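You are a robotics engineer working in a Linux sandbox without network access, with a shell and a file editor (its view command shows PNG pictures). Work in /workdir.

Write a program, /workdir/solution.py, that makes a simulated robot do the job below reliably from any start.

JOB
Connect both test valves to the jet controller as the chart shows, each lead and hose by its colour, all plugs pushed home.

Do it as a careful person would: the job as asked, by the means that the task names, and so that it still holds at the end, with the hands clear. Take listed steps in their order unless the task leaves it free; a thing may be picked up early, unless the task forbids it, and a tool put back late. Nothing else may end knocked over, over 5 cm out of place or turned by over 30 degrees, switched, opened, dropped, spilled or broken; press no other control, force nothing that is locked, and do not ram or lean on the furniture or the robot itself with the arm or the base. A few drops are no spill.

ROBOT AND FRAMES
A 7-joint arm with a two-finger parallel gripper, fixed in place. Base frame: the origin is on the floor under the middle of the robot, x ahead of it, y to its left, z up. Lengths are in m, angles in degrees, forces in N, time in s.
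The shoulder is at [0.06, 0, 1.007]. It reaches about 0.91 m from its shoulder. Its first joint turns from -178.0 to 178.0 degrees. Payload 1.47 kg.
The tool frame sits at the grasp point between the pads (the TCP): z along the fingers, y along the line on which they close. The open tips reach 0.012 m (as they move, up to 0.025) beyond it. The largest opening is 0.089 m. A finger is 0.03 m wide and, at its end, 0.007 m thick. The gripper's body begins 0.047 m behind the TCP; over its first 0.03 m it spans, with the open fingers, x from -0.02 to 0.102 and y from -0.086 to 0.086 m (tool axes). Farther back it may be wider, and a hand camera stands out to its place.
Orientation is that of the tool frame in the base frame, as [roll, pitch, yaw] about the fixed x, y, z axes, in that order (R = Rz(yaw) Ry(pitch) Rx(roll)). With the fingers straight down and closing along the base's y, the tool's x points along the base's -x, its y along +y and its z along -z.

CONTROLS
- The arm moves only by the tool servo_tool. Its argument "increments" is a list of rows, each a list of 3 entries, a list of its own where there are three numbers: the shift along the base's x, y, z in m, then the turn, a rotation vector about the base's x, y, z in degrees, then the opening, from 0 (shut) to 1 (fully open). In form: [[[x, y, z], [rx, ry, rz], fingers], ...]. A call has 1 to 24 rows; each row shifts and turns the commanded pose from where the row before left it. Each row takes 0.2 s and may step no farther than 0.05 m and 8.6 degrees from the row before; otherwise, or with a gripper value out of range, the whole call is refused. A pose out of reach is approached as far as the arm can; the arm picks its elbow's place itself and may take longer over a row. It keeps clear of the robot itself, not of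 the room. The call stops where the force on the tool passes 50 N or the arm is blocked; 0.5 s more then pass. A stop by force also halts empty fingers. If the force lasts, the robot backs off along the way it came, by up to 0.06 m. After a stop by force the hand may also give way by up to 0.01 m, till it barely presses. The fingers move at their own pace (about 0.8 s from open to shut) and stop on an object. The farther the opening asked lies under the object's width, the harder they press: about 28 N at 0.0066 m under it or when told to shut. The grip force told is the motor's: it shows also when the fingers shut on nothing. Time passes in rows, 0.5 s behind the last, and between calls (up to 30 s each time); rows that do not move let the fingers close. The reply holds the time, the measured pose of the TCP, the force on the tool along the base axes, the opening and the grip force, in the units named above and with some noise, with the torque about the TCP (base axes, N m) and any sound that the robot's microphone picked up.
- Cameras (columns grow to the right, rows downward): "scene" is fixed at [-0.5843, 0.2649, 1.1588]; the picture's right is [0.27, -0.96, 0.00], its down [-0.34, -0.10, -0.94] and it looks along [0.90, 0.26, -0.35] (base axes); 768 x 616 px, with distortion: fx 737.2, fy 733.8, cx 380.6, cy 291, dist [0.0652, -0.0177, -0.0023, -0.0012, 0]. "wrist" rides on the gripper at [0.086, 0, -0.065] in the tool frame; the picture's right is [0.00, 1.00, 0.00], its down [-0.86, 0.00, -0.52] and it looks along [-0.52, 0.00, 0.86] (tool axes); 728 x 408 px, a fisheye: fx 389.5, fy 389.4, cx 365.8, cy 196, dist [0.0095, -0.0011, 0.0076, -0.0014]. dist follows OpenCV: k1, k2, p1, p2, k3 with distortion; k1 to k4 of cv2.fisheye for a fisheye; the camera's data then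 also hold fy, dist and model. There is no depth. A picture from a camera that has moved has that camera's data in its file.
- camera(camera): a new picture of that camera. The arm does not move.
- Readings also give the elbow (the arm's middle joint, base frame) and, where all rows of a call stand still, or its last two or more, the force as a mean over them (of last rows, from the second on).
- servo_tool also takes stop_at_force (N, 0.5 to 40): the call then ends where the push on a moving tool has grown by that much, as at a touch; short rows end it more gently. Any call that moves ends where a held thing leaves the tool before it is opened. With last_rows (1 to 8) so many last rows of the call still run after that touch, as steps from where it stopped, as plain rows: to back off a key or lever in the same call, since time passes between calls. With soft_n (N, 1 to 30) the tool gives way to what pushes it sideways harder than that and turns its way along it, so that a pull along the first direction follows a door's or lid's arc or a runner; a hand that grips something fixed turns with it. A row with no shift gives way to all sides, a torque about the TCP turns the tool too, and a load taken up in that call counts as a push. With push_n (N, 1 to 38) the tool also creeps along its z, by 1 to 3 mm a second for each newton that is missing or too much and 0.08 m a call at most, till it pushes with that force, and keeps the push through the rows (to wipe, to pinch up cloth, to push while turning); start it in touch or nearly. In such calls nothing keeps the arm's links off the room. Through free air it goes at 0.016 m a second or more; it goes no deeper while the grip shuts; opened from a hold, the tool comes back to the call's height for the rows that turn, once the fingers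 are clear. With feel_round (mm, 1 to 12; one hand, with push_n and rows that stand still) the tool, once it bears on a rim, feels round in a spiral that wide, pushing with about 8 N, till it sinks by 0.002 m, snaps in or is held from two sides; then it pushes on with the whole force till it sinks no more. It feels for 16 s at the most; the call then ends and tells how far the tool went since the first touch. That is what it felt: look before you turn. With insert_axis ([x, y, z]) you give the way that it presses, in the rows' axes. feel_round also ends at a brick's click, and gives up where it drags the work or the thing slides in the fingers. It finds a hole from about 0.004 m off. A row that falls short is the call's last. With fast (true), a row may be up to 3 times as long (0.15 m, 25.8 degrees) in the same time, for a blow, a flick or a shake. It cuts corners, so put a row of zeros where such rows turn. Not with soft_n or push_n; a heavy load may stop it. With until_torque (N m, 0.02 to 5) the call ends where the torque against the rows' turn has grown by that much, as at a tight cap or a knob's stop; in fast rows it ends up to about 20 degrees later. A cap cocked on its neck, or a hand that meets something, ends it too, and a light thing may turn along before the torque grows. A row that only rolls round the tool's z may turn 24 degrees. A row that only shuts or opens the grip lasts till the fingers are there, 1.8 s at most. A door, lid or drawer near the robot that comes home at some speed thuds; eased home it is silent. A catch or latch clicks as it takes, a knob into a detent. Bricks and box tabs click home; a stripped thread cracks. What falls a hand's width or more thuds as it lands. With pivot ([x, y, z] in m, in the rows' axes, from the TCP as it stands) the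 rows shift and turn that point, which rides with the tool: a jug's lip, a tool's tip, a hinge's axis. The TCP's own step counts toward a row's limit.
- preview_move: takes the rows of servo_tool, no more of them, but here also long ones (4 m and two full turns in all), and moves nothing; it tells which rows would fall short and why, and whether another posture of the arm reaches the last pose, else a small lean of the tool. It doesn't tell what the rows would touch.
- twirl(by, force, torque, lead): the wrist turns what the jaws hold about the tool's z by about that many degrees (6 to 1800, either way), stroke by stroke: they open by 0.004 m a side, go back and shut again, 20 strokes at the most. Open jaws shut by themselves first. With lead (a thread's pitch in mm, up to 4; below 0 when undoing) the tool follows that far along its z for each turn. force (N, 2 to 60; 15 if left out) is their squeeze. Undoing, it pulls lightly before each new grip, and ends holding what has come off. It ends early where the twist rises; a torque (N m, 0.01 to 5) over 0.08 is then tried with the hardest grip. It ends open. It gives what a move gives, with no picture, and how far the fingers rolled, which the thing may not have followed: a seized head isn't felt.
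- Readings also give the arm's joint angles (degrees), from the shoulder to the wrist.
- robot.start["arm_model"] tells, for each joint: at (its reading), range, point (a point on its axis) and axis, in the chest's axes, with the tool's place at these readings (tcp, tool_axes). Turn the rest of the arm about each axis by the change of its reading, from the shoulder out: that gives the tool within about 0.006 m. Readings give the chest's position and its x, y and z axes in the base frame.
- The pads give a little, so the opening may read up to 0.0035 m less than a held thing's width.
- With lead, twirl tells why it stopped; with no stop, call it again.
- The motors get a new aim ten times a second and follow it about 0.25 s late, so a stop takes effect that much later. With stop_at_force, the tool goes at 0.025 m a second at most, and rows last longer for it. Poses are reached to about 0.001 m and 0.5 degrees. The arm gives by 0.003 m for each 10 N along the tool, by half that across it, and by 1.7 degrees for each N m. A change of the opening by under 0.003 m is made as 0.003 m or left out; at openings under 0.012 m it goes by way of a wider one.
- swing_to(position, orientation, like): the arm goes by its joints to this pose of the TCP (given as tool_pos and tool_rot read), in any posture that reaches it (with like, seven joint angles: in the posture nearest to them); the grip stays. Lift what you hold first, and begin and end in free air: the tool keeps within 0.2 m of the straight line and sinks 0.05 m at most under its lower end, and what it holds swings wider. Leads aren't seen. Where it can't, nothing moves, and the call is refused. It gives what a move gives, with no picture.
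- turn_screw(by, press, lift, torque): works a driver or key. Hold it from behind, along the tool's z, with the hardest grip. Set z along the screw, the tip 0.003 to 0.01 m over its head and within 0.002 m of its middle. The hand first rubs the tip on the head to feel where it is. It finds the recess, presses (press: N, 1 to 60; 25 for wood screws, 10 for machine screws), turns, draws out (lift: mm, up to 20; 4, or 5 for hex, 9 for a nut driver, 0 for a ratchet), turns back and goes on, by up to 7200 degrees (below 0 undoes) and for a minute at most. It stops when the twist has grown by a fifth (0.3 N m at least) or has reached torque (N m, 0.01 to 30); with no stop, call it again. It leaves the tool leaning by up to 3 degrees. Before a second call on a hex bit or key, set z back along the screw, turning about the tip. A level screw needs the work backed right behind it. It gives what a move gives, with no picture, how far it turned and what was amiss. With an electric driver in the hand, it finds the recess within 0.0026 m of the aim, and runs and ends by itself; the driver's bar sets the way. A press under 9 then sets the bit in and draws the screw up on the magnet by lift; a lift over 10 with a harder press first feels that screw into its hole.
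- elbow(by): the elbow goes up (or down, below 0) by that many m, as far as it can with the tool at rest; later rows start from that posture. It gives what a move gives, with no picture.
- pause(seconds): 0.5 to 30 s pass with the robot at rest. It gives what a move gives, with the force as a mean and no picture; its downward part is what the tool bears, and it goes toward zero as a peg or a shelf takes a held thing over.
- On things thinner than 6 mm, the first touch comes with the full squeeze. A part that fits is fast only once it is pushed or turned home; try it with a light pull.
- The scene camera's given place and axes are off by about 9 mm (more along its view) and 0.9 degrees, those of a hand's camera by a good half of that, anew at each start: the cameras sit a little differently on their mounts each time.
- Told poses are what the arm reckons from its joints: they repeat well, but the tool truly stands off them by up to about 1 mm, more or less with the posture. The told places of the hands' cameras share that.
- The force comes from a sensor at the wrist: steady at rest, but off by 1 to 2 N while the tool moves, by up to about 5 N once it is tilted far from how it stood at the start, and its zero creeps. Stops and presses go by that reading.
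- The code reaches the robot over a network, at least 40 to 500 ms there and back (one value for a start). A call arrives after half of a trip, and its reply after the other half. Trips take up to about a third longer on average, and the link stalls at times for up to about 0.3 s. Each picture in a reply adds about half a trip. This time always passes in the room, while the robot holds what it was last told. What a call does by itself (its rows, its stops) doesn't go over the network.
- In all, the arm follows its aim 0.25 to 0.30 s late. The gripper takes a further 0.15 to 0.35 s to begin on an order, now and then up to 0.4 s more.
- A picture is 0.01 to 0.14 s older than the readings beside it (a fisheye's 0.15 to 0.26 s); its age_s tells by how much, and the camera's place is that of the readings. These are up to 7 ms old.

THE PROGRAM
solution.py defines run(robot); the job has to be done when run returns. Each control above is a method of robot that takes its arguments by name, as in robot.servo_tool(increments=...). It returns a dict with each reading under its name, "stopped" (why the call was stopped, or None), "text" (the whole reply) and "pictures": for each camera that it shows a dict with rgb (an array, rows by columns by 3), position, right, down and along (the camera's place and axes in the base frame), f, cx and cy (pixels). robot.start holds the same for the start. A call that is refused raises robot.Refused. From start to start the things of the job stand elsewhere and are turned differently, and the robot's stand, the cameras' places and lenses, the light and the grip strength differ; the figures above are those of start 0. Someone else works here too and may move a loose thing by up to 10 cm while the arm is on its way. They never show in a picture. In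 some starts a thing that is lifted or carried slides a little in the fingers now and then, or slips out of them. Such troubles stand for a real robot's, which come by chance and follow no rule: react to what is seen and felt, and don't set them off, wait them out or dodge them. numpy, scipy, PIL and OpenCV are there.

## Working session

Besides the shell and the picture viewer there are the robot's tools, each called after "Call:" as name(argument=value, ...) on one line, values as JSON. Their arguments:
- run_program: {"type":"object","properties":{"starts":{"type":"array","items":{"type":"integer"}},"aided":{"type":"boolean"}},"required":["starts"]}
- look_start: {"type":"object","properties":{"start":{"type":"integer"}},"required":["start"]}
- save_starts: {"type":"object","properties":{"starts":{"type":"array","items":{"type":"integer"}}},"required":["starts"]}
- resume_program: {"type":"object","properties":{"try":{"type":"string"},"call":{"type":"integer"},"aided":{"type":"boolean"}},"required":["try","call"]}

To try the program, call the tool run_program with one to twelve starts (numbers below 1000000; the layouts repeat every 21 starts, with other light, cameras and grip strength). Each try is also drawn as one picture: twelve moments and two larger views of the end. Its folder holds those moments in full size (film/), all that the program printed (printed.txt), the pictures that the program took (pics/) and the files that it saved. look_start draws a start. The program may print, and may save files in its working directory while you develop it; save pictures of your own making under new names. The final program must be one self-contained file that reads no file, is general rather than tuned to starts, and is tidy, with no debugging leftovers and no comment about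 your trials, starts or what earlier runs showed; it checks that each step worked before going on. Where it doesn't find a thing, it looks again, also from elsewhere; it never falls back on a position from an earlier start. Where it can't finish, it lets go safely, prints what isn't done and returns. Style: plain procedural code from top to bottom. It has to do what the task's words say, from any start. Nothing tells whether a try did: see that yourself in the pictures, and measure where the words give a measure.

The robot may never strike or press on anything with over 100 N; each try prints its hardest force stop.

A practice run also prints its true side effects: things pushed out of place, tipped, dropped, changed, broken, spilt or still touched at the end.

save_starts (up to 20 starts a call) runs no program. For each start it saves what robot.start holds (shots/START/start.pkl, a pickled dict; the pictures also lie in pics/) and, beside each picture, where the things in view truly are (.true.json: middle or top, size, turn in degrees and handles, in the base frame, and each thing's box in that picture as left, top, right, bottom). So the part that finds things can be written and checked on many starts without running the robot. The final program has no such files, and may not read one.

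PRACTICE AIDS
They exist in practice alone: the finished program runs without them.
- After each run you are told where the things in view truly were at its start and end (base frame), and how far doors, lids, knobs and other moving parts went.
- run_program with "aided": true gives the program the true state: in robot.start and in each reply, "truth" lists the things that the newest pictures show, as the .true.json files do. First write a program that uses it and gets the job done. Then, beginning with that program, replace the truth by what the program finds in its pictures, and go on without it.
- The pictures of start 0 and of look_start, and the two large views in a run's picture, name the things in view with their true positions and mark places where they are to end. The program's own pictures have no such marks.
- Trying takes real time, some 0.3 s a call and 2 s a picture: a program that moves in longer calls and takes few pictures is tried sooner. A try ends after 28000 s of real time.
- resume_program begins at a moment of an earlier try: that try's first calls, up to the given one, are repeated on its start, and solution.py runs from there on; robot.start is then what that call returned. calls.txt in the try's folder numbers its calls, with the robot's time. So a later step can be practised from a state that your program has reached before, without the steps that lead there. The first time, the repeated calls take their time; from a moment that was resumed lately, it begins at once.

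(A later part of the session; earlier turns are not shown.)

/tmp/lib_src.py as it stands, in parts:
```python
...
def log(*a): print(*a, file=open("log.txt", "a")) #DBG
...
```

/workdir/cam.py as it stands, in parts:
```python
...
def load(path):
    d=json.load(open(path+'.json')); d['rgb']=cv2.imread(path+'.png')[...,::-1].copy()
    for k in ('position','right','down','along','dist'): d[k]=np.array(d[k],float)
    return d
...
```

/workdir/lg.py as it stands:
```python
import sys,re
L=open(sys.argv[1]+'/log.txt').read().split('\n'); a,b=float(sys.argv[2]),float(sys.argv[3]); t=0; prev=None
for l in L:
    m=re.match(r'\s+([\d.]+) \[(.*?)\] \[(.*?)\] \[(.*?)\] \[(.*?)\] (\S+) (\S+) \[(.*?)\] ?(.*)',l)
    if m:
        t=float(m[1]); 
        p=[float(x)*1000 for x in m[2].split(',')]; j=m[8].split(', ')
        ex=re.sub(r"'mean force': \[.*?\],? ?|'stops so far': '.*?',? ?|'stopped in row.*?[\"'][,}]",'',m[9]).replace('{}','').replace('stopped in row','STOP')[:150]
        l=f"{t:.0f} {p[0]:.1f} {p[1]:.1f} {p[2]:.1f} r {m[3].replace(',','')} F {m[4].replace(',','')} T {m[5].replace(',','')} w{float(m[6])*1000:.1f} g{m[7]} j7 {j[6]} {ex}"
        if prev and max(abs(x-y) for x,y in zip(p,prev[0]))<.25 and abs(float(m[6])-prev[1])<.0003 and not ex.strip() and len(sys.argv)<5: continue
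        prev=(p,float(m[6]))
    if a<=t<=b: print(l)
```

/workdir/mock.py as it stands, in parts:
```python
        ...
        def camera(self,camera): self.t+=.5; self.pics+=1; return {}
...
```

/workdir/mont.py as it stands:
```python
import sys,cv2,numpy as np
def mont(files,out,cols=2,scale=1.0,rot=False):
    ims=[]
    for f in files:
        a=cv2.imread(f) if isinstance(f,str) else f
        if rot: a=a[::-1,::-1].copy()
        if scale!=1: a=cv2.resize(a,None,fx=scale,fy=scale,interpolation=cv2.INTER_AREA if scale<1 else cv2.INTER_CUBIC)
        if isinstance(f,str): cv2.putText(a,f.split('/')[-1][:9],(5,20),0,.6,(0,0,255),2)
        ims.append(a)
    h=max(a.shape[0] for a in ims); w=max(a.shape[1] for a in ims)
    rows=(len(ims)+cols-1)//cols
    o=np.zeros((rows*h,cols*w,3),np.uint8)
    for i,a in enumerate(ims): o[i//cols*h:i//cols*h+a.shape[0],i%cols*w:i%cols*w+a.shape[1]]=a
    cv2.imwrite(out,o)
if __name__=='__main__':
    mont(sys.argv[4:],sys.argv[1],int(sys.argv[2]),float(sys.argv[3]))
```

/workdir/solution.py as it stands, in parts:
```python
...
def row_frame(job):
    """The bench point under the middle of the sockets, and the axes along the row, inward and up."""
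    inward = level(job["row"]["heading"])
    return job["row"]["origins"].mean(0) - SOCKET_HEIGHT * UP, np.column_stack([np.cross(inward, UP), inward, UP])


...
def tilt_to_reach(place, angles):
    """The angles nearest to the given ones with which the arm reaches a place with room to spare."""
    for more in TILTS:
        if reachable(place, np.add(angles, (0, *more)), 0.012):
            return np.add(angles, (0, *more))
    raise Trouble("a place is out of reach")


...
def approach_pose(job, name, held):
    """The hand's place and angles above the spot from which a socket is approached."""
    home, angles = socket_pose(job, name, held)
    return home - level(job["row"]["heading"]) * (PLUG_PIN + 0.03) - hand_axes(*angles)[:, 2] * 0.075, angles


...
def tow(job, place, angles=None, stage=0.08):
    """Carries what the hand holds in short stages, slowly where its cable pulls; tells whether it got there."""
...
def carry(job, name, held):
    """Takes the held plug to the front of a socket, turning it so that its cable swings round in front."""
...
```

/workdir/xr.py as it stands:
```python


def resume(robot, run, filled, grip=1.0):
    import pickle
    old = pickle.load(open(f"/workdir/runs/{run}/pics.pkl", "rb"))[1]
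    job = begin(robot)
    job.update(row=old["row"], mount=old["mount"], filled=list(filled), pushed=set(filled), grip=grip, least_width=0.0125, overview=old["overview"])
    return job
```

Call:
run_program(starts=[30,34,36,37,38,39,40,41], aided=true)

```text
start 30: the program ran to its end; ended at 487 s after 307 calls; force stops 0; side effects: none; picture: runs/022_start30/film.png
truly, at the start (base frame, m): blue air hose middle [0.076, 0.493, 0.743]; blue hose plug middle [-0.165, 0.544, 0.747], turned 72.0 degrees; blue hose plug middle [0.313, 0.435, 0.747], turned -96.0 degrees; black trigger lead middle [0.141, 0.461, 0.744]; black plug middle [-0.083, 0.461, 0.747], turned 71.0 degrees; black plug middle [0.367, 0.468, 0.747], turned -99.0 degrees; green air hose middle [0.137, 0.533, 0.743]; green hose plug middle [-0.074, 0.547, 0.747], turned 81.0 degrees; green hose plug middle [0.349, 0.526, 0.747], turned -93.0 degrees; yellow trigger lead middle [0.178, 0.587, 0.743]; yellow plug middle [-0.015, 0.59, 0.747], turned 89.0 degrees; yellow plug middle [0.373, 0.581, 0.747], turned 90.0 degrees
truly, at the end (base frame, m): blue air hose middle [0.076, 0.501, 0.761]; blue hose plug middle [0.176, 0.623, 0.785], turned 12.0 degrees; blue hose plug middle [-0.033, 0.623, 0.785], turned 2.0 degrees; black trigger lead middle [0.229, 0.511, 0.762]; black plug middle [0.333, 0.623, 0.785], turned 2.0 degrees; black plug middle [0.124, 0.623, 0.785], turned 180.0 degrees; green air hose middle [0.299, 0.516, 0.762]; green hose plug middle [0.377, 0.623, 0.785], turned 2.0 degrees; green hose plug middle [0.222, 0.623, 0.785], turned 179.0 degrees; yellow trigger lead middle [-0.003, 0.526, 0.762]; yellow plug middle [0.078, 0.623, 0.785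], turned 178.0 degrees; yellow plug middle [-0.077, 0.623, 0.785], turned 174.0 degrees
All eight plugs are home.

start 34: the program ran to its end; ended at 660 s after 377 calls; force stops 0; side effects: none; picture: runs/022_start34/film.png
truly, at the start (base frame, m): blue air hose middle [0.227, 0.426, 0.744]; blue hose plug middle [-0.018, 0.454, 0.747], turned -99.0 degrees; blue hose plug middle [0.471, 0.393, 0.747], turned 84.0 degrees; black trigger lead middle [0.23, 0.409, 0.743]; black plug middle [0.0, 0.386, 0.747], turned 96.0 degrees; black plug middle [0.459, 0.431, 0.747], turned -88.0 degrees; green air hose middle [0.235, 0.511, 0.743]; green hose plug middle [0.026, 0.538, 0.747], turned 84.0 degrees; green hose plug middle [0.445, 0.485, 0.747], turned -90.0 degrees; yellow trigger lead middle [0.308, 0.525, 0.743]; yellow plug middle [0.116, 0.517, 0.747], turned -70.0 degrees; yellow plug middle [0.5, 0.522, 0.747], turned 87.0 degrees
truly, at the end (base frame, m): blue air hose middle [0.224, 0.45, 0.761]; blue hose plug middle [0.326, 0.573, 0.785], turned 61.0 degrees; blue hose plug middle [0.117, 0.573, 0.785], turned 17.0 degrees; black trigger lead middle [0.381, 0.46, 0.761]; black plug middle [0.483, 0.573, 0.785], turned 3.0 degrees; black plug middle [0.274, 0.572, 0.785], turned -180.0 degrees; green air hose middle [0.448, 0.466, 0.762]; green hose plug middle [0.527, 0.573, 0.785], turned 1.0 degrees; green hose plug middle [0.372, 0.573, 0.785], turned 179.0 degrees; yellow trigger lead middle [0.137, 0.531, 0.765]; yellow plug middle [0.228, 0.573, 0.785], turned 149.0 degrees; yellow plug middle [0.073, 0.573, 0.785], turned 180.0 degrees
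green to AIR 2: the plug did not go into AIR 2
All eight plugs are home.

start 36: the program ran to its end; ended at 740 s after 484 calls; force stops 0; side effects: blue hose a on the floor; blue hose b on the floor; picture: runs/022_start36/film.png
truly, at the start (base frame, m): blue air hose middle [0.1, 0.328, 0.743]; blue hose plug middle [-0.148, 0.323, 0.747], turned 91.0 degrees; blue hose plug middle [0.348, 0.331, 0.747], turned 91.0 degrees; black trigger lead middle [0.174, 0.412, 0.743]; black plug middle [-0.053, 0.416, 0.747], turned 81.0 degrees; black plug middle [0.402, 0.414, 0.747], turned 86.0 degrees; green air hose middle [0.095, 0.46, 0.748]; green hose plug middle [-0.115, 0.455, 0.747], turned -93.0 degrees; green hose plug middle [0.299, 0.511, 0.747], turned 112.0 degrees; yellow trigger lead middle [0.161, 0.485, 0.743]; yellow plug middle [-0.032, 0.471, 0.747], turned 94.0 degrees; yellow plug middle [0.355, 0.497, 0.747], turned 95.0 degrees
truly, at the end (base frame, m): blue air hose middle [-0.094, 0.264, 0.005]; black trigger lead middle [0.238, 0.414, 0.783]; black plug middle [0.333, 0.523, 0.785], turned 174.0 degrees; black plug middle [0.124, 0.523, 0.785], turned -1.0 degrees; green air hose middle [0.3, 0.415, 0.764]; green hose plug middle [0.377, 0.523, 0.785], turned 180.0 degrees; green hose plug middle [0.222, 0.523, 0.785], turned 180.0 degrees; yellow trigger lead middle [0.003, 0.425, 0.768]; yellow plug middle [0.078, 0.523, 0.785], turned -10.0 degrees; yellow plug middle [-0.077, 0.523, 0.785], turned -3.0 degrees
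blue to AIR 1: the cable was not found
blue to AIR 1: the cable was not found
blue to AIR 1: the cable was not found
blue to AIR 1: the cable was not found
blue to AIR 1: the cable was not found
blue to AIR 1: the cable was not found
blue to AIR 1: the cable was not found
blue to AIR 1: the cable was not found
blue to AIR 1: the cable was not found
blue to AIR 1: the cable was not found
blue to AIR 1: the cable was not found
blue to AIR 1: the cable was not found
blue to AIR 1: the cable was not found
blue to AIR 1: the cable was not found
blue to AIR 1: the cable was not found
blue to AIR 1: the cable was not found
blue to AIR 1: the cable was not found
blue to AIR 1: the cable was not found
Not done: no plug is home in VALVE A AIR, AIR 1

start 37: the program ran to its end; ended at 631 s after 368 calls; force stops 0; side effects: none; picture: runs/022_start37/film.png
truly, at the start (base frame, m): blue air hose middle [0.4, 0.453, 0.744]; blue hose plug middle [0.156, 0.419, 0.747], turned 99.0 degrees; blue hose plug middle [0.646, 0.48, 0.747], turned -84.0 degrees; black trigger lead middle [0.31, 0.429, 0.743]; black plug middle [0.084, 0.45, 0.747], turned 88.0 degrees; black plug middle [0.535, 0.412, 0.747], turned -79.0 degrees; green air hose middle [0.206, 0.473, 0.743]; green hose plug middle [-0.005, 0.461, 0.747], turned 93.0 degrees; green hose plug middle [0.417, 0.478, 0.747], turned -89.0 degrees; yellow trigger lead middle [0.355, 0.498, 0.743]; yellow plug middle [0.164, 0.529, 0.747], turned -100.0 degrees; yellow plug middle [0.546, 0.467, 0.75], turned 122.0 degrees
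truly, at the end (base frame, m): blue air hose middle [0.23, 0.452, 0.761]; blue hose plug middle [0.326, 0.573, 0.785], turned 0.0 degrees; blue hose plug middle [0.117, 0.573, 0.785], turned 176.0 degrees; black trigger lead middle [0.379, 0.461, 0.762]; black plug middle [0.483, 0.573, 0.785], turned 7.0 degrees; black plug middle [0.274, 0.573, 0.785], turned 179.0 degrees; green air hose middle [0.451, 0.466, 0.762]; green hose plug middle [0.527, 0.573, 0.785], turned 1.0 degrees; green hose plug middle [0.372, 0.573, 0.785], turned -5.0 degrees; yellow trigger lead middle [0.15, 0.476, 0.763]; yellow plug middle [0.228, 0.573, 0.785], turned 178.0 degrees; yellow plug middle [0.073, 0.573, 0.785], turned -179.0 degrees
All eight plugs are home.

start 38: the program ran to its end; ended at 615 s after 359 calls; force stops 0; side effects: none; picture: runs/022_start38/film.png
truly, at the start (base frame, m): blue air hose middle [0.227, 0.39, 0.743]; blue hose plug middle [-0.02, 0.373, 0.747], turned 94.0 degrees; blue hose plug middle [0.475, 0.404, 0.747], turned 94.0 degrees; black trigger lead middle [0.191, 0.481, 0.743]; black plug middle [-0.039, 0.484, 0.747], turned 89.0 degrees; black plug middle [0.421, 0.474, 0.747], turned -92.0 degrees; green air hose middle [0.307, 0.495, 0.743]; green hose plug middle [0.096, 0.507, 0.747], turned 86.0 degrees; green hose plug middle [0.519, 0.48, 0.747], turned -94.0 degrees; yellow trigger lead middle [0.17, 0.537, 0.743]; yellow plug middle [-0.024, 0.533, 0.747], turned 91.0 degrees; yellow plug middle [0.364, 0.537, 0.747], turned 92.0 degrees
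truly, at the end (base frame, m): blue air hose middle [0.124, 0.451, 0.761]; blue hose plug middle [0.226, 0.573, 0.785], turned 1.0 degrees; blue hose plug middle [0.017, 0.573, 0.785], turned 4.0 degrees; black trigger lead middle [0.281, 0.461, 0.761]; black plug middle [0.383, 0.573, 0.785], turned 142.0 degrees; black plug middle [0.174, 0.573, 0.785], turned -180.0 degrees; green air hose middle [0.35, 0.466, 0.762]; green hose plug middle [0.427, 0.573, 0.785], turned 65.0 degrees; green hose plug middle [0.272, 0.573, 0.785], turned 179.0 degrees; yellow trigger lead middle [0.049, 0.476, 0.762]; yellow plug middle [0.128, 0.573, 0.785], turned 178.0 degrees; yellow plug middle [-0.027, 0.573, 0.785], turned 176.0 degrees
All eight plugs are home.

start 39: the program ran to its end; ended at 611 s after 301 calls; force stops 0; side effects: none; picture: runs/022_start39/film.png
truly, at the start (base frame, m): blue air hose middle [0.13, 0.455, 0.743]; blue hose plug middle [-0.118, 0.471, 0.747], turned 86.0 degrees; blue hose plug middle [0.377, 0.437, 0.747], turned 86.0 degrees; black trigger lead middle [0.306, 0.477, 0.743]; black plug middle [0.078, 0.5, 0.747], turned 84.0 degrees; black plug middle [0.535, 0.452, 0.747], turned 84.0 degrees; green air hose middle [0.218, 0.546, 0.743]; green hose plug middle [0.006, 0.541, 0.747], turned 91.0 degrees; green hose plug middle [0.43, 0.549, 0.747], turned -89.0 degrees; yellow trigger lead middle [0.2, 0.589, 0.743]; yellow plug middle [0.006, 0.589, 0.747], turned 90.0 degrees; yellow plug middle [0.394, 0.585, 0.747], turned 90.0 degrees
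truly, at the end (base frame, m): blue air hose middle [0.123, 0.501, 0.761]; blue hose plug middle [0.226, 0.623, 0.785], turned 22.0 degrees; blue hose plug middle [0.017, 0.623, 0.785], turned 6.0 degrees; black trigger lead middle [0.281, 0.511, 0.762]; black plug middle [0.383, 0.623, 0.785], turned 7.0 degrees; black plug middle [0.174, 0.623, 0.785], turned -180.0 degrees; green air hose middle [0.348, 0.515, 0.762]; green hose plug middle [0.427, 0.623, 0.785], turned 2.0 degrees; green hose plug middle [0.272, 0.623, 0.785], turned -179.0 degrees; yellow trigger lead middle [0.049, 0.526, 0.763]; yellow plug middle [0.128, 0.623, 0.785], turned 179.0 degrees; yellow plug middle [-0.027, 0.623, 0.785], turned 179.0 degrees
All eight plugs are home.

start 40: the program ran to its end; ended at 548 s after 312 calls; force stops 0; side effects: none; picture: runs/022_start40/film.png
truly, at the start (base frame, m): blue air hose middle [0.355, 0.456, 0.744]; blue hose plug middle [0.113, 0.4, 0.747], turned -77.0 degrees; blue hose plug middle [0.597, 0.512, 0.747], turned 100.0 degrees; black trigger lead middle [0.184, 0.486, 0.743]; black plug middle [-0.044, 0.512, 0.747], turned 86.0 degrees; black plug middle [0.412, 0.455, 0.747], turned -94.0 degrees; green air hose middle [0.355, 0.497, 0.743]; green hose plug middle [0.152, 0.553, 0.747], turned 76.0 degrees; green hose plug middle [0.558, 0.439, 0.747], turned -98.0 degrees; yellow trigger lead middle [0.224, 0.502, 0.745]; yellow plug middle [0.039, 0.454, 0.747], turned 115.0 degrees; yellow plug middle [0.417, 0.517, 0.747], turned -75.0 degrees
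truly, at the end (base frame, m): blue air hose middle [0.174, 0.451, 0.761]; blue hose plug middle [0.276, 0.573, 0.785], turned 172.0 degrees; blue hose plug middle [0.067, 0.573, 0.785], turned 8.0 degrees; black trigger lead middle [0.33, 0.461, 0.761]; black plug middle [0.433, 0.573, 0.785], turned 7.0 degrees; black plug middle [0.224, 0.573, 0.785], turned -180.0 degrees; green air hose middle [0.403, 0.465, 0.764]; green hose plug middle [0.322, 0.573, 0.785], turned 0.0 degrees; green hose plug middle [0.477, 0.573, 0.785], turned -1.0 degrees; yellow trigger lead middle [0.102, 0.475, 0.768]; yellow plug middle [0.178, 0.573, 0.785], turned -1.0 degrees; yellow plug middle [0.023, 0.573, 0.785], turned 0.0 degrees
All eight plugs are home.

start 41: the program ran to its end; ended at 534 s after 300 calls; force stops 0; side effects: none; picture: runs/022_start41/film.png
truly, at the start (base frame, m): blue air hose middle [0.319, 0.37, 0.743]; blue hose plug middle [0.072, 0.351, 0.747], turned 94.0 degrees; blue hose plug middle [0.566, 0.386, 0.747], turned 94.0 degrees; black trigger lead middle [0.118, 0.442, 0.743]; black plug middle [-0.109, 0.473, 0.747], turned 82.0 degrees; black plug middle [0.346, 0.41, 0.747], turned 84.0 degrees; green air hose middle [0.294, 0.438, 0.744]; green hose plug middle [0.083, 0.428, 0.747], turned 90.0 degrees; green hose plug middle [0.506, 0.442, 0.747], turned -88.0 degrees; yellow trigger lead middle [0.204, 0.477, 0.743]; yellow plug middle [0.015, 0.512, 0.747], turned 71.0 degrees; yellow plug middle [0.398, 0.467, 0.747], turned -90.0 degrees
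truly, at the end (base frame, m): blue air hose middle [0.173, 0.4, 0.761]; blue hose plug middle [0.276, 0.523, 0.785], turned 1.0 degrees; blue hose plug middle [0.067, 0.523, 0.785], turned 9.0 degrees; black trigger lead middle [0.329, 0.41, 0.761]; black plug middle [0.433, 0.523, 0.785], turned 159.0 degrees; black plug middle [0.224, 0.522, 0.785], turned -177.0 degrees; green air hose middle [0.392, 0.418, 0.762]; green hose plug middle [0.477, 0.523, 0.785], turned 1.0 degrees; green hose plug middle [0.322, 0.523, 0.785], turned 0.0 degrees; yellow trigger lead middle [0.097, 0.425, 0.763]; yellow plug middle [0.023, 0.523, 0.785], turned -2.0 degrees; yellow plug middle [0.178, 0.523, 0.785], turned -6.0 degrees
All eight plugs are home.
```

```bash
cd /workdir && python3 sm.py runs/022_start36 | cut -c1-400 | head -12; python3 sm.py runs/022_start30 runs/022_start34 | cut -c1-330; grep -n FILM runs/022_start36/log.txt | cut -c1-220
```

```text
runs/022_start36 
 30 gre>VALVEBAIR F(0.84,-277,-79,176)(0.7,160,-21,21) g[174 0 0 ]d7.0 lay[-123, -100] top[-133,-93,39] ih-0.8 t0.5 f7.3 p8.0 H snap 3.7 [ -1. -25. -1.] 
 98 gre>AIR2 F(0.87,-55,-62,142) g[141 0 0 ]d4.3 ih0.3 t4.2 p8.8 H snap 3.3 [ -2. -31. 4.] 
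 137 bla>VALVEBTRIG F(0.84,-215,-117,170)(0.68,221,-119,176) g[170 0 0 ]d7.1 lay[-202, -130] top[-229,-116,39] ih1.5 t6.1 p9.5 H snap 4.1 [ -1. -24. 1.] 
 203 bla>TRIG2 F F F PINCH black (([ 0.126, -0.204, 0.004]), ([254., 0., 0.])) SNAG [ 2.2 7.5 -17. ] 
 242 bla>TRIG2 F F F PINCH black (([ 0.142, -0.184, 0.004]), ([261., 0., 0.])) 
 295 bla>TRIG2 F(0.85,60,-193,317) g[320 0 0 ]d6.9 ih1.3 t7.6 H -4.3 [ -2. -44. 11.] H snap 4.0 [ -1. -30. 6.] 
 353 yel>TRIG1 F(0.75,-189,-103,196)(0.73,218,-60,3) g[196 0 0 ]d6.9 lay[-357, -50] top[-354,-53,41] ih-0.8 t7.7 H snap 3.6 [ 0. -23. 1.] 
 417 yel>VALVEATRIG F(0.73,-297,-74,136) g[137 0 0 ]d7.1 ih0.1 t7.0 p9.9 H snap 4.2 [ 2. -37. 7.] 
 456 blu>AIR1 F F F TROUBLE the cable was not found 
 471 blu>AIR1 F F F TROUBLE the cable was not found 
 484 blu>AIR1 F F F TROUBLE the cable was not found 
runs/022_start30 
 29 gre>VALVEBAIR F(0.86,212,-110,-1)(0.84,-236,-86,169) g[170 0 0 ]d2.1 lay[-123, -90] top[-123,-84,39] ih-1.5 t2.9 p7.1 p8.1 H snap 4.3 [ -1. -36. 0.] 
 95 gre>AIR2 F(0.85,-90,-80,158) g[160 0 0 ]d2.1 ih-1.1 t2.9 p6.7 p8.1 H snap 3.9 [ -1. -25. 0.] 
 135 bla>VALVEBTRIG F(0.88,-244,-170,160)(0.71,229,-169,351) g[158 0 0 ]d5.7 lay[-202, -130] top[-165,-85,42] ih-0.9 t6.1 p9.5 H snap 3.8 [ -6. -40. 6.] 
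 196 bla>TRIG2 F(0.87,-150,-130,166)(0.48,117,-167,30) g[167 0 0 ]d5.7 ih1.8 t5.9 p9.3 H snap 3.8 [ -0. -34. 6.] 
 235 yel>TRIG1 F(0.81,-178,-43,175)(0.75,235,-55,-2) g[177 6 9 ]d2.1 lay[-387, -100] top[-375,-78,38] ih-0.6 t3.6 p7.2 T3.1:7.5 p7.7 H snap 1.8 [ -0. -24. 0.] 
 302 yel>VALVEATRIG F(0.74,-332,-69,163) g[164 0 0 ]d0.9 ih-3.0 t-1.9 f7.2 p9.3 H snap 3.8 [ 2. -34. 4.] 
 346 blu>AIR1 F(0.87,121,-192,339)(0.82,-359,-103,199) g[201 0 0 ]d5.8 lay[-364, -130] top[-359,-125,35] ih-1.1 t3.2 p7.0 T-3.6:7.8 H snap 3.9 [ -2. -29. 2.] 
 413 blu>VALVEAAIR F(0.85,-336,-215,182) g[182 0 0 ]d5.9 ih-1.2 t2.4 f7.4 p7.5 p8.5 H snap 4.3 [ 2. -40. 4.] 
 end 487
runs/022_start34 
 32 gre>VALVEBAIR F(0.82,157,-101,-1)(0.75,-285,-46,174) g[174 -6 6 ]d2.9 lay[-123, -110] top[-102,-112,36] ih-1.0 t4.0 p7.9 H snap 3.6 [-11. -43. 6.] 
 99 gre>AIR2 F(0.77,-90,-110,181) g[171 -15 0 ]d9.3 ih-1.9 t-2.5 f1.2 t-2.2 f-2.1 t0.4 f1.5 TROUBLE the plug did not go into AIR 2 GAP:AIR2:FNone GAP:AIR2:FNone GAP:AIR2:F0.6 
 209 gre>AIR2 F(0.82,77,-69,92) g[92 0 0 ]d2.4 ih-0.9 t5.4 p8.6 H snap 4.1 [ -5. -37. 6.] 
 248 bla>VALVEBTRIG F(0.84,-311,-201,184)(0.78,172,-154,1) g[185 0 0 ]d6.1 lay[-202, -130] top[-224,-120,35] ih0.0 t1.2 f7.7 H -4.7 [ -6. -47. 5.] H snap 3.7 [ 1. -22. -0.] 
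 329 bla>TRIG2 F(0.79,-177,-112,172)(0.49,-66,-129,173) g[174 0 0 ]d2.4 ih3.0 t6.5 p10.5 T-5.9:11.2 
 364 yel>TRIG1 F(0.71,-207,-64,155)(0.69,191,-66,18) g[158 0 0 ]d6.2 lay[-387, -130] top[-370,-128,37] ih0.6 t5.4 p7.9 H snap 4.0 [ -0. -24. 0.] 
 430 yel>VALVEATRIG F(0.74,-359,-117,169) g[172 0 0 ]d-7.7 PINCH yellow (([-0.216, -0.158, 0.004]), ([162., 0., 0.])) 
 472 yel>VALVEATRIG F(0.55,-266,-89,37) g[391 0 0 ]d6.1 ih-1.2 t6.9 p12.5 H snap 3.5 [ 0. -38. 5.] 
 532 blu>AIR1 F(0.82,185,-200,346)(0.77,-328,-140,179) g[181 0 0 ]d6.2 lay[-394, -130] top[-406,-124,35] ih0.3 t5.3 p8.6 H snap 4.0 [ 0. -34. -1.] 
 603 blu>VALVEAAIR F(0.76,-328,-68,162) g[164 0 0 ]d6.2 ih-1.0 t3.6 p4.7 T-3.5:7.6 H snap 3.7 [ -1. -23. -1.] GAP:VALVEBTRIG:T1.6 GAP:TRIG2:T1.9 
 end 660
46:FILM top [-130, -72, 457] blu[-299,-212,7] blu[197,-203,7] bla[-204,-119,7] bla[251,-120,7] gre[-135,-53,452] gre[-133,-93,39] yel[-183,-64,7] yel[204,-37,7]
48:FILM down [-90, -74, 420] blu[-299,-212,7] blu[197,-203,7] bla[-204,-119,7] bla[251,-120,7] gre[-95,-55,415] gre[-97,-100,21] yel[-183,-64,7] yel[204,-37,7]
137:FILM top [-216, -105, 497] blu[-294,-221,7] blu[197,-203,7] bla[-226,-89,491] bla[-229,-116,39] yel[-179,-99,7] yel[204,-60,7]
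139:FILM down [-177, -108, 454] blu[-294,-221,7] blu[197,-203,7] bla[-186,-91,448] bla[-193,-120,20] yel[-179,-99,7] yel[204,-60,7]
297:FILM top [-384, -43, 423] yel[-402,-38,417] yel[-354,-53,41]
299:FILM down [-343, -42, 385] yel[-362,-38,379] yel[-336,-51,26]
```

View /workdir/runs/022_start36/film.png

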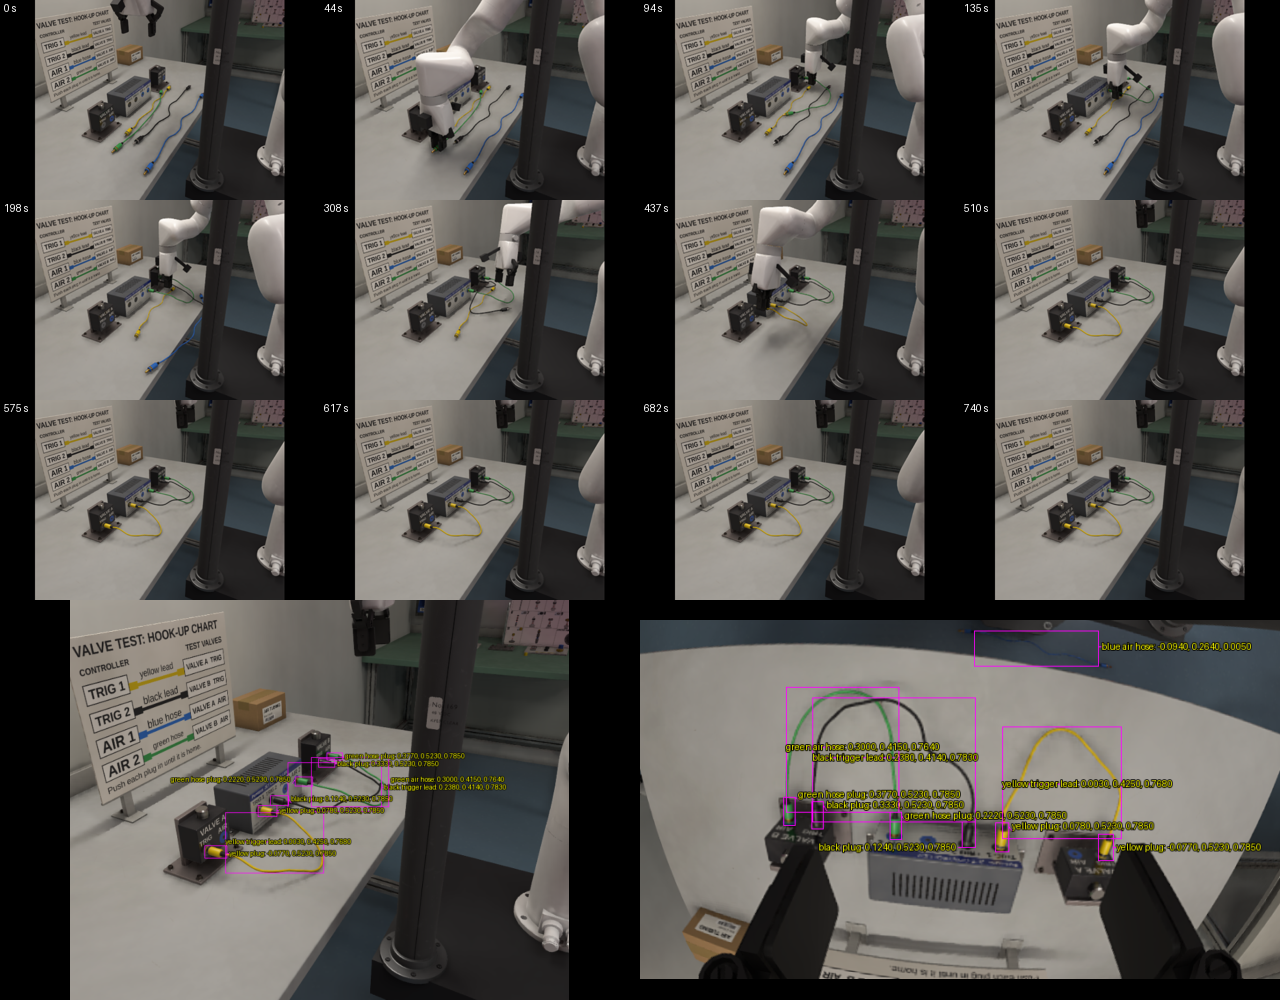

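```bash
cd /workdir && cat pv.py | head -30; grep -n "PIC\|CONNECT\|LAY\|FILM\|PINCH\|SNAG" runs/022_start36/log.txt | sed -n 18,52p | cut -c1-100; python3 lg.py runs/022_start36 160 200 | cut -c1-130
```

```text
import numpy as np,sys,pickle,cv2
from mont import mont
P,job=pickle.load(open(sys.argv[1]+'/pics.pkl','rb')); ims=[]
K=[]
for k in sys.argv[4:]: K+=[k] if k.lstrip('-').isdigit() else [str(i) for i,p in enumerate(P) if p['tag']==k]
for k in K:
    a=P[int(k)]['rgb']; a=cv2.imdecode(np.frombuffer(a,np.uint8),1) if isinstance(a,bytes) else a; a=a[...,::-1].copy(); a=cv2.convertScaleAbs(a,alpha=1.4); cv2.putText(a,k+' '+str(P[int(k)]['tag']),(5,20),0,.7,(0,0,255),2); ims.append(a)
mont(ims,'v/a.png',int(sys.argv[2]),float(sys.argv[3]))
75:PIC 12 over
78:PIC 13 close
80:PIC 14 close
94:PIC 15 hand
110:CONNECT black VALVE B TRIG
112:PIC 16 over
115:PIC 17 close
117:PIC 18 close
130:LAY [-0.202 -0.13   0.   ] [119.90236431  45.           0.        ]
137:FILM top [-216, -105, 497] blu[-294,-221,7] blu[197,-203,7] bla[-226,-89,491] bla[-229,-116,39] 
139:FILM down [-177, -108, 454] blu[-294,-221,7] blu[197,-203,7] bla[-186,-91,448] bla[-193,-120,20]
144:PIC 19 hand
162:CONNECT black TRIG 2
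164:PIC 20 over
167:PIC 21 over
170:PIC 22 over
173:PIC 23 over
175:PIC 24 close
176:PINCH black (array([ 0.126, -0.204,  0.004]), array([254.,   0.,   0.]))
185:SNAG [  2.2   7.5 -17. ]
190:CONNECT black TRIG 2
192:PIC 25 over
195:PIC 26 over
198:PIC 27 over
201:PIC 28 over
203:PIC 29 close
204:PINCH black (array([ 0.142, -0.184,  0.004]), array([261.,   0.,   0.]))
224:CONNECT black TRIG 2
226:PIC 30 over
230:PIC 31 close
232:PIC 32 close
251:PIC 33 hand
270:CONNECT yellow TRIG 1
272:PIC 34 over
275:PIC 35 close
161 -65.0 429.0 1105.3 r -179.8 44.6 -59.8 F 0.1 -0.8 0.5 T 0.01 -0.03 -0.02 w13.6 g27.8 j7 127.0  
166 -64.6 429.2 1176.7 r -180.0 45.1 -59.9 F 0.3 -1.1 0.8 T 0.01 -0.01 -0.02 w13.6 g27.6 j7 133.1  
171 -64.5 429.9 1237.1 r -180.0 45.1 -59.9 F 0.1 -0.7 0.5 T -0.01 -0.02 -0.01 w13.6 g28.3 j7 137.4  
FILM top [-216, -105, 497] blu[-294,-221,7] blu[197,-203,7] bla[-226,-89,491] bla[-229,-116,39] yel[-179,-99,7] yel[204,-60,7]
176 -25.3 427.0 1194.6 r -180.0 45.1 -59.9 F -0.1 -0.9 0.8 T -0.01 -0.05 -0.04 w13.6 g27.8 j7 130.0  
FILM down [-177, -108, 454] blu[-294,-221,7] blu[197,-203,7] bla[-186,-91,448] bla[-193,-120,20] yel[-179,-99,7] yel[204,-60,7]
177 154.5 448.6 1152.3 r 179.6 30.3 -70.4 F -0.2 -0.6 0.4 T 0.05 -0.03 -0.01 w13.6 g27.7 j7 129.0  
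179 285.7 463.1 1035.5 r -179.7 14.9 -80.1 F -0.3 -0.7 0.0 T 0.09 -0.03 0.0 w13.6 g28.0 j7 135.5  
182 333.7 469.3 877.6 r 179.8 -0.1 -90.1 F -0.3 -0.3 0.1 T 0.03 -0.02 0.01 w13.6 g28.1 j7 152.9  
183 333.7 487.0 801.7 r 179.9 -0.1 -90.1 F -0.3 -0.2 0.2 T 0.03 -0.03 0.01 w13.6 g28.2 j7 155.1  
PIC 19 hand
in hand 1.5 [-21.   17.5   0. ] ([-20.0, -0.3, 17.7], 93)
184 334.7 495.1 803.3 r -179.7 0.1 -90.1 F -0.3 -0.8 0.3 T 0.05 -0.01 0.0 w13.6 g27.4 j7 155.8  
185 333.2 495.5 802.1 r 179.8 -0.2 -90.1 F -0.3 -0.6 0.3 T 0.03 -0.01 0.01 w13.6 g27.7 j7 155.6  
186 334.1 495.8 801.7 r -179.8 0.0 -90.1 F -0.3 -0.9 0.4 T 0.07 -0.01 0.01 w13.6 g27.7 j7 155.9  
188 333.4 505.4 802.0 r 179.8 0.1 -90.0 F -0.8 -1.1 0.2 T 0.02 -0.05 0.01 w13.6 g27.9 j7 155.9 STOP 4: the force on the tool chang
touch 6.1
190 333.3 509.1 802.4 r 179.6 -0.7 -90.1 F -2.0 -11.1 1.9 T -0.16 0.0 0.07 w13.6 g27.9 j7 156.3  
pressed 9.5
192 333.3 509.0 802.5 r 179.6 -0.8 -90.1 F -0.2 0.0 0.1 T 0.0 -0.03 0.02 w22.3 g0.0 j7 156.4  
193 333.4 487.7 786.8 r -179.9 0.8 -90.2 F -0.2 -0.2 0.2 T 0.03 -0.01 0.01 w22.3 g0.0 j7 155.2  
194 333.7 482.2 784.6 r -179.7 0.2 -90.1 F -0.1 0.0 0.0 T 0.0 0.0 0.03 w22.3 g0.0 j7 155.3  
195 333.9 481.7 784.7 r -179.7 0.2 -90.2 F -0.4 -0.1 0.1 T 0.0 -0.04 -0.01 w7.1 g27.4 j7 155.3  
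198 333.1 490.4 785.5 r 179.9 -1.2 -90.4 F -0.8 -24.1 0.8 T 0.0 -0.02 0.02 w7.7 g27.9 j7 156.3  {'heard': 'snap'}
HOME snap 4.1 [ -1. -24.   1.]
199 332.7 490.2 785.9 r 179.9 0.7 -90.0 F 4.7 -0.1 -7.7 T -0.17 -0.05 -0.13 w7.7 g28.3 j7 155.0  
```

```bash
cd /workdir && python3 pv.py runs/022_start36 2 1.0 16 20 24 25 && ls runs/022_start36/pics | head -80 | tr '\n' ' '
```

```text
000_scene.json 000_scene.png 000_wrist.json 000_wrist.png 004_wrist.json 004_wrist.png 007_wrist.json 007_wrist.png 009_wrist.json 009_wrist.png 012_wrist.json 012_wrist.png 014_wrist.json 014_wrist.png 017_wrist.json 017_wrist.png 019_wrist.json 019_wrist.png 022_wrist.json 022_wrist.png 025_wrist.json 025_wrist.png 028_wrist.json 028_wrist.png 031_wrist.json 031_wrist.png 047_scene.json 047_scene.png 049_scene.json 049_scene.png 055_wrist.json 055_wrist.png 075_wrist.json 075_wrist.png 077_wrist.json 077_wrist.png 079_wrist.json 079_wrist.png 091_wrist.json 091_wrist.png 107_wrist.json 107_wrist.png 110_wrist.json 110_wrist.png 112_wrist.json 112_wrist.png 130_scene.json 130_scene.png 132_scene.json 132_scene.png 137_wrist.json 137_wrist.png 154_wrist.json 154_wrist.png 157_wrist.json 157_wrist.png 159_wrist.json 159_wrist.png 161_wrist.json 161_wrist.png 164_wrist.json 164_wrist.png 180_wrist.json 180_wrist.png 182_wrist.json 182_wrist.png 184_wrist.json 184_wrist.png 186_wrist.json 186_wrist.png 189_wrist.json 189_wrist.png 212_wrist.json 212_wrist.png 215_wrist.json 215_wrist.png 218_wrist.json 218_wrist.png 234_wrist.json 234_wrist.png 
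```

View /workdir/v/a.png

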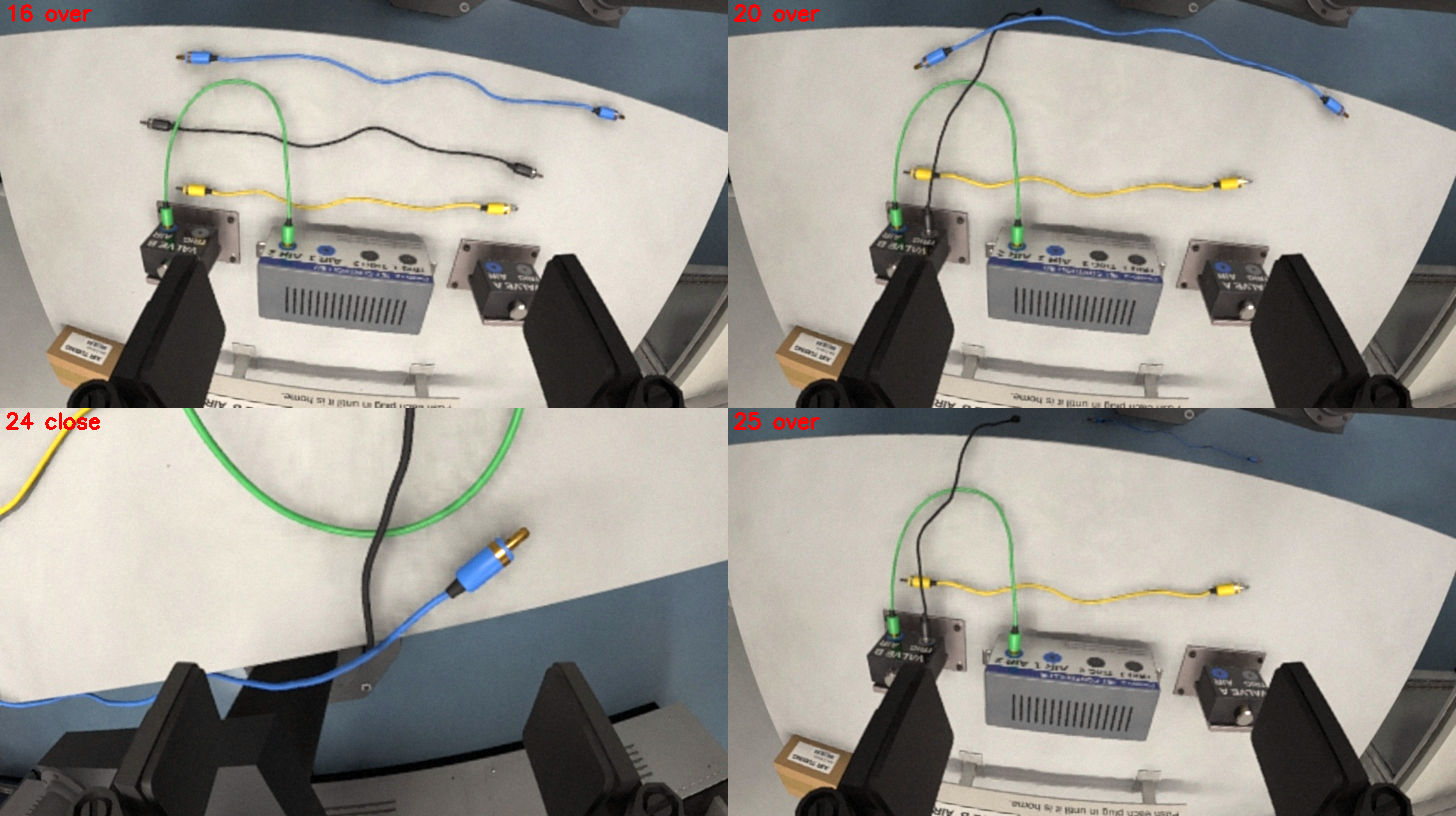

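```bash
cd /workdir && cat > t26.py <<'E'
import re,glob,sys,pickle,numpy as np
for d in sorted(sum([glob.glob(f'runs/{k}_*') for k in sys.argv[1:]],[])):
    L=open(d+'/log.txt').read().split('\n'); P,job=pickle.load(open(d+'/pics.pkl','rb')); o=job['row']['origins'].mean(0)
    out=[]; wait=None
    for l in L:
        if l.startswith('CONNECT'): col=l.split()[1]
        if l.startswith('LAY'): n=re.findall(r'-?\d+\.\d*',l); sw=round(float(n[3])-90)
        if l.startswith('FILM down'):
            m=[x for x in l.split() if x.startswith(col[:3]+'[') and int(x.split(',')[2][:-1])<200]; wait=(col,m[0][3:] if m else '?')
        if wait and l.startswith('PIC') and l.endswith('over'):
            T=[np.round((np.array(t['centre'])-o)*1000).astype(int) for t in P[int(l.split()[1])]['truth'] if 'plug' in t['name'] and wait[0] in t['name']]
            T=[t[:2].tolist() for t in T if abs(t[2])>8]
            out.append(f"{wait[0][:3]}s{sw}{wait[1]}>{T[0] if T else None}".replace(' ','')); wait=None
    print(d[5:],'  '.join(out))
E
python3 t26.py 019 020 022; grep -n "" runs/022_start36/calls.txt | sed -n 128,138p
```

```text
019_start22 gres0[-97,-124,21]>[-86,-132]  blas15[-203,-125,26]>[-176,-121]  yels45[-365,-111,20]>[-345,-100]  blus45[-395,-155,26]>[-364,-145]
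019_start24 gres0[-91,-125,21]>[-97,-79]  blas15[-188,-100,20]>[-187,-36]  yels45[-397,-119,26]>[-376,-111]  blus45[-382,-91,19]>[-388,-150]
019_start28 gres15[-110,-138,22]>[-107,-93]  blas30[-198,-88,19]>[-192,-144]  yels60[-420,-143,20]>[-367,-115]  blus60[-368,-134,20]>[-390,-73]
019_start35 gres0[-73,-128,20]>[-104,-183]  blas0[-211,-102,25]>[-194,-112]  yels60[-353,-119,19]>[-329,-99]  blus45[-355,-105,20]>[-388,-159]
020_start21 gres0[-128,-147,19]>[-55,-126]  blas15[-172,-138,19]>[-154,-124]  yels45[-353,-133,20]>[-352,-213]  blus45[-373,-107,19]>[-293,16]
020_start23 gres0[-100,-132,22]>[-79,-112]  blas15[-154,-147,21]>[-179,-184]  yels45[-354,-128,17]>[-331,-118]  blus45[-365,-131,22]>[-352,-159]
020_start25 gres30[-96,-146,21]>[-70,-127]  blas15[-193,-148,20]>[10,-94]  yels75[-381,-101,20]>[-348,-204]  blus60[-398,-136,18]>[-325,-7]
020_start26 gres0[-94,-122,21]>[-85,-164]  blas0[-215,-264,29]>[-145,-171]  yels60[-321,-101,23]>[-339,-38]  blus45[-369,-156,26]>[-343,-144]
020_start27 gres0[-87,-175,23]>[-33,-189]  blas0[-175,-142,20]>[-155,-126]  yels30[-396,-107,21]>[-344,-98]  blus30[-386,-104,20]>[-326,-60]
020_start30 gres15[-100,-111,22]>[-79,-175]  blas30[-225,-84,20]>[-132,-87]  yels45[-381,-55,23]>[-351,-64]  blus60[-367,-131,19]>[-319,-139]
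020_start31 gres0[-107,-131,20]>[-90,-121]  blas0[-182,-131,19]>[-162,-119]  yels45[-412,-111,19]>[-355,-103]  blus30[-372,-122,19]>[-353,-106]
020_start32 gres0[-96,-84,21]>[-101,-113]  blas15[-169,-137,20]>[-157,-132]  yels75[-374,-82,20]>[-330,-101]  blus60[-395,-123,22]>[-308,-186]
022_start30 gres15[-98,-92,22]>[-80,-84]  blas30[-176,-142,20]>[-139,-132]  yels60[-350,-90,22]>[-321,-71]  blus60[-348,-127,21]>[-325,-215]
022_start34 gres0[-90,-124,20]>[-74,-112]  blas15[-223,-119,26]>[-165,-113]  yels45[-359,-128,20]>[-348,-119]  blus30[-385,-131,19]>[-318,-71]
022_start36 gres15[-97,-100,21]>[-47,-69]  blas30[-193,-120,20]>[105,-264]  yels75[-336,-51,26]>[-290,-82]
022_start37 gres0[-99,-111,22]>[-54,-91]  blas15[-97,-137,21]>[-176,-154]  yels45[-356,-140,20]>[-342,-136]  blus30[-392,-114,26]>[-325,-103]
022_start38 gres15[-102,-160,21]>[-49,-223]  blas15[-172,-144,19]>[-150,-130]  yels75[-312,-150,22]>[-347,-232]  blus75[-353,-124,18]>[-317,-114]
022_start39 gres15[-116,-91,21]>[-96,-85]  blas15[-171,-140,20]>[-155,-127]  yels45[-376,-120,20]>[-326,-111]  blus60[-373,-133,20]>[-345,-191]
022_start40 gres0[-104,-152,20]>[-81,-133]  blas15[-200,-86,26]>[-152,-106]  yels45[-349,-125,22]>[-335,-129]  blus45[-351,-141,19]>[-340,-123]
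022_start41 gres15[-77,-163,23]>[-71,-163]  blas15[-161,-136,20]>[-145,-121]  yels75[-361,-126,19]>[-346,-128]  blus60[-396,-102,19]>[-322,-109]
128:128 205.6 s camera
129:129 208.5 s servo_tool
130:130 208.6 s camera
131:131 212.3 s servo_tool
132:132 212.4 s camera
133:133 215.0 s servo_tool
134:134 215.1 s camera
135:135 220.7 s servo_tool
136:136 220.8 s camera
137:137 222.5 s servo_tool
138:138 224.2 s servo_tool
```

```bash
cd /workdir && awk '$2>168 && $2<186' runs/022_start36/calls.txt; echo; grep -B1 "FILM top" runs/022_start38/log.txt runs/020_start25/log.txt runs/020_start21/log.txt | cut -c1-100 | grep -v "^--"
```

```text
105 171.2 s servo_tool
106 171.2 s camera
107 175.6 s servo_tool
108 175.7 s camera
109 177.4 s servo_tool
110 179.2 s servo_tool
111 181.7 s servo_tool
112 182.8 s servo_tool
113 182.9 s camera
114 184.0 s servo_tool
115 184.9 s servo_tool

runs/022_start38/log.txt-   69.4 [0.0698, 0.4811, 1.2027] [179.9, 44.9, -75.1] [0.0, 0.0, -0.3] [0.0
runs/022_start38/log.txt:FILM top [-130, -104, 462] blu[-220,-212,6] blu[275,-181,6] bla[-240,-101,6
runs/022_start38/log.txt-   190.2 [-0.009, 0.4821, 1.2379] [-179.8, 45.0, -75.0] [0.0, 0.1, -0.4] [0
runs/022_start38/log.txt:FILM top [-209, -103, 497] blu[-220,-212,6] blu[275,-181,6] bla[-214,-84,49
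runs/022_start38/log.txt-   310.9 [-0.2136, 0.462, 1.1636] [179.7, 45.0, -15.2] [-0.1, -0.1, -0.9] [
runs/022_start38/log.txt:FILM top [-414, -123, 423] blu[-220,-212,6] blu[275,-181,6] yel[-434,-118,4
runs/022_start38/log.txt-   521.4 [-0.2207, 0.4725, 1.2727] [179.7, 45.0, -15.3] [-0.5, 0.2, -0.5] [
runs/022_start38/log.txt:FILM top [-421, -112, 532] blu[-439,-108,525] blu[-344,-122,40]
runs/020_start25/log.txt-   69.1 [0.114, 0.4196, 1.2026] [-179.7, 45.0, -59.7] [-0.2, -0.2, -2.2] [0
runs/020_start25/log.txt:FILM top [-137, -116, 462] blu[-196,-198,6] blu[298,-147,6] bla[-186,-64,41
runs/020_start25/log.txt-   203.3 [0.042, 0.4321, 1.2376] [-179.7, 45.0, -74.8] [0.2, -0.5, -2.2] [0
runs/020_start25/log.txt:FILM top [-209, -103, 497] blu[-196,-198,6] blu[298,-147,6] bla[-200,-133,5
runs/020_start25/log.txt-   314.3 [-0.1628, 0.4128, 1.1668] [-179.9, 44.9, -15.0] [-0.4, 0.0, -1.9] 
runs/020_start25/log.txt:FILM top [-414, -123, 426] blu[-196,-198,6] blu[298,-147,6] yel[-433,-118,4
runs/020_start25/log.txt-   489.2 [-0.1674, 0.4305, 1.2723] [-180.0, 44.8, -29.9] [-0.5, -0.4, -2.0]
runs/020_start25/log.txt:FILM top [-418, -105, 532] blu[-437,-95,523]
runs/020_start21/log.txt-   76.3 [0.1268, 0.4823, 1.2025] [179.8, 44.8, -89.9] [0.4, 0.3, -0.6] [-0.
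runs/020_start21/log.txt:FILM top [-123, -102, 462] blu[-375,-71,6] blu[121,-52,6] bla[-239,-208,6] 
runs/020_start21/log.txt-   203.4 [0.0405, 0.4826, 1.238] [179.9, 44.9, -75.2] [-0.1, 0.2, -0.7] [0.
runs/020_start21/log.txt:FILM top [-210, -102, 497] blu[-375,-71,6] blu[121,-52,6] bla[-214,-84,490]
runs/020_start21/log.txt-   330.9 [-0.1575, 0.4743, 1.1676] [179.7, 44.5, -45.3] [-0.6, 0.5, 0.3] [-
runs/020_start21/log.txt:FILM top [-408, -110, 427] blu[-377,-71,6] blu[117,-52,6] yel[-423,-95,417]
runs/020_start21/log.txt-   460.2 [-0.1645, 0.4747, 1.2727] [180.0, 45.1, -44.7] [-0.6, 0.7, 0.0] [-
runs/020_start21/log.txt:FILM top [-415, -110, 532] blu[-428,-96,526] blu[-405,-153,38]
```

```bash
cd /workdir && cat > m7.py <<'E'


def shot(job, colour, tag):
    r = job["robot"].camera(camera="scene"); origin, frame = row_frame(job)
    T = [(t["name"].split()[0][:3], np.round((np.array(t["centre"]) - origin) @ frame * 1000).astype(int).tolist()) for t in r.get("truth") or [] if "plug" in t["name"] and t["centre"][2] < 0.781]
    print(tag, np.round((job["place"] - origin) @ frame * 1000).astype(int).tolist(), " ".join(f"{n}{c}".replace(" ", "") for n, c in T if n == colour[:3]))


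def run(robot):
    job = resume(robot, "022_start36", ["VALVE B AIR", "AIR 2"], 0.0)
    colour, name, held = "black", "VALVE B TRIG", np.array([-0.021, 0.0175, 0.0])
    angles = np.array([119.9, 45, 0]); job["angles"] = angles
    shot(job, colour, "start")
    top, (above, last) = job["place"], approach_pose(job, name, held)
    for part in (1 / 3, 2 / 3, 1):
        across, down = np.sin(part * np.pi / 2), 1 - np.cos(part * np.pi / 2)
        place, turned = top + (above - top) * (across, across, down), angles + (last - angles) * part
        tow(job, place, turned if part == 1 else tilt_to_reach(place, turned), stage=0.25)
        shot(job, colour, part)
    carry(job, name, held)
    for _ in range(3):
        shot(job, colour, "end")
        robot.pause(seconds=2)
E
cat src/[a-y]_*.py xr.py m7.py > solution.py
```

```text
(no output)
```

Call:
resume_program(try="022_start36", call=108, aided=true)

```text
start 36: the program ran to its end; ended at 193 s after 14 calls; force stops 0; side effects: black lead a is still touched; picture: runs/023_start36/film.png
truly, at the start (base frame, m): blue air hose middle [0.1, 0.328, 0.743]; blue hose plug middle [-0.148, 0.323, 0.747], turned 91.0 degrees; blue hose plug middle [0.348, 0.331, 0.747], turned 91.0 degrees; black trigger lead middle [0.174, 0.412, 0.743]; black plug middle [-0.053, 0.416, 0.747], turned 81.0 degrees; black plug middle [0.402, 0.414, 0.747], turned 86.0 degrees; green air hose middle [0.095, 0.46, 0.748]; green hose plug middle [-0.115, 0.455, 0.747], turned -93.0 degrees; green hose plug middle [0.299, 0.511, 0.747], turned 112.0 degrees; yellow trigger lead middle [0.161, 0.485, 0.743]; yellow plug middle [-0.032, 0.471, 0.747], turned 94.0 degrees; yellow plug middle [0.355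, 0.497, 0.747], turned 95.0 degrees
truly, at the end (base frame, m): blue air hose middle [0.101, 0.309, 0.743]; blue hose plug middle [-0.143, 0.314, 0.747], turned 70.0 degrees; blue hose plug middle [0.348, 0.331, 0.747], turned 91.0 degrees; black trigger lead middle [0.233, 0.359, 0.752]; black plug middle [0.335, 0.497, 0.785], turned 88.0 degrees; black plug middle [0.023, 0.32, 0.747], turned -75.0 degrees; green air hose middle [0.3, 0.415, 0.764]; green hose plug middle [0.377, 0.523, 0.785], turned -180.0 degrees; green hose plug middle [0.222, 0.523, 0.785], turned 180.0 degrees; yellow trigger lead middle [0.162, 0.466, 0.745]; yellow plug middle [-0.028, 0.436, 0.747], turned -75.0 degrees; yellow plug middle [0.355, 0.474, 0.747], turned 90.0 degrees
start [-177, -108, 455] bla[-193,-120,20]
0.3333333333333333 [1, -85, 412] bla[-74,-224,14]
0.6666666666666666 [135, -71, 295] bla[-116,-223,10]
1 [183, -64, 138] bla[-126,-219,7]
end [184, -48, 62] bla[-128,-214,7]
end [184, -48, 62] bla[-128,-214,7]
end [184, -48, 62] bla[-128,-214,7]
```

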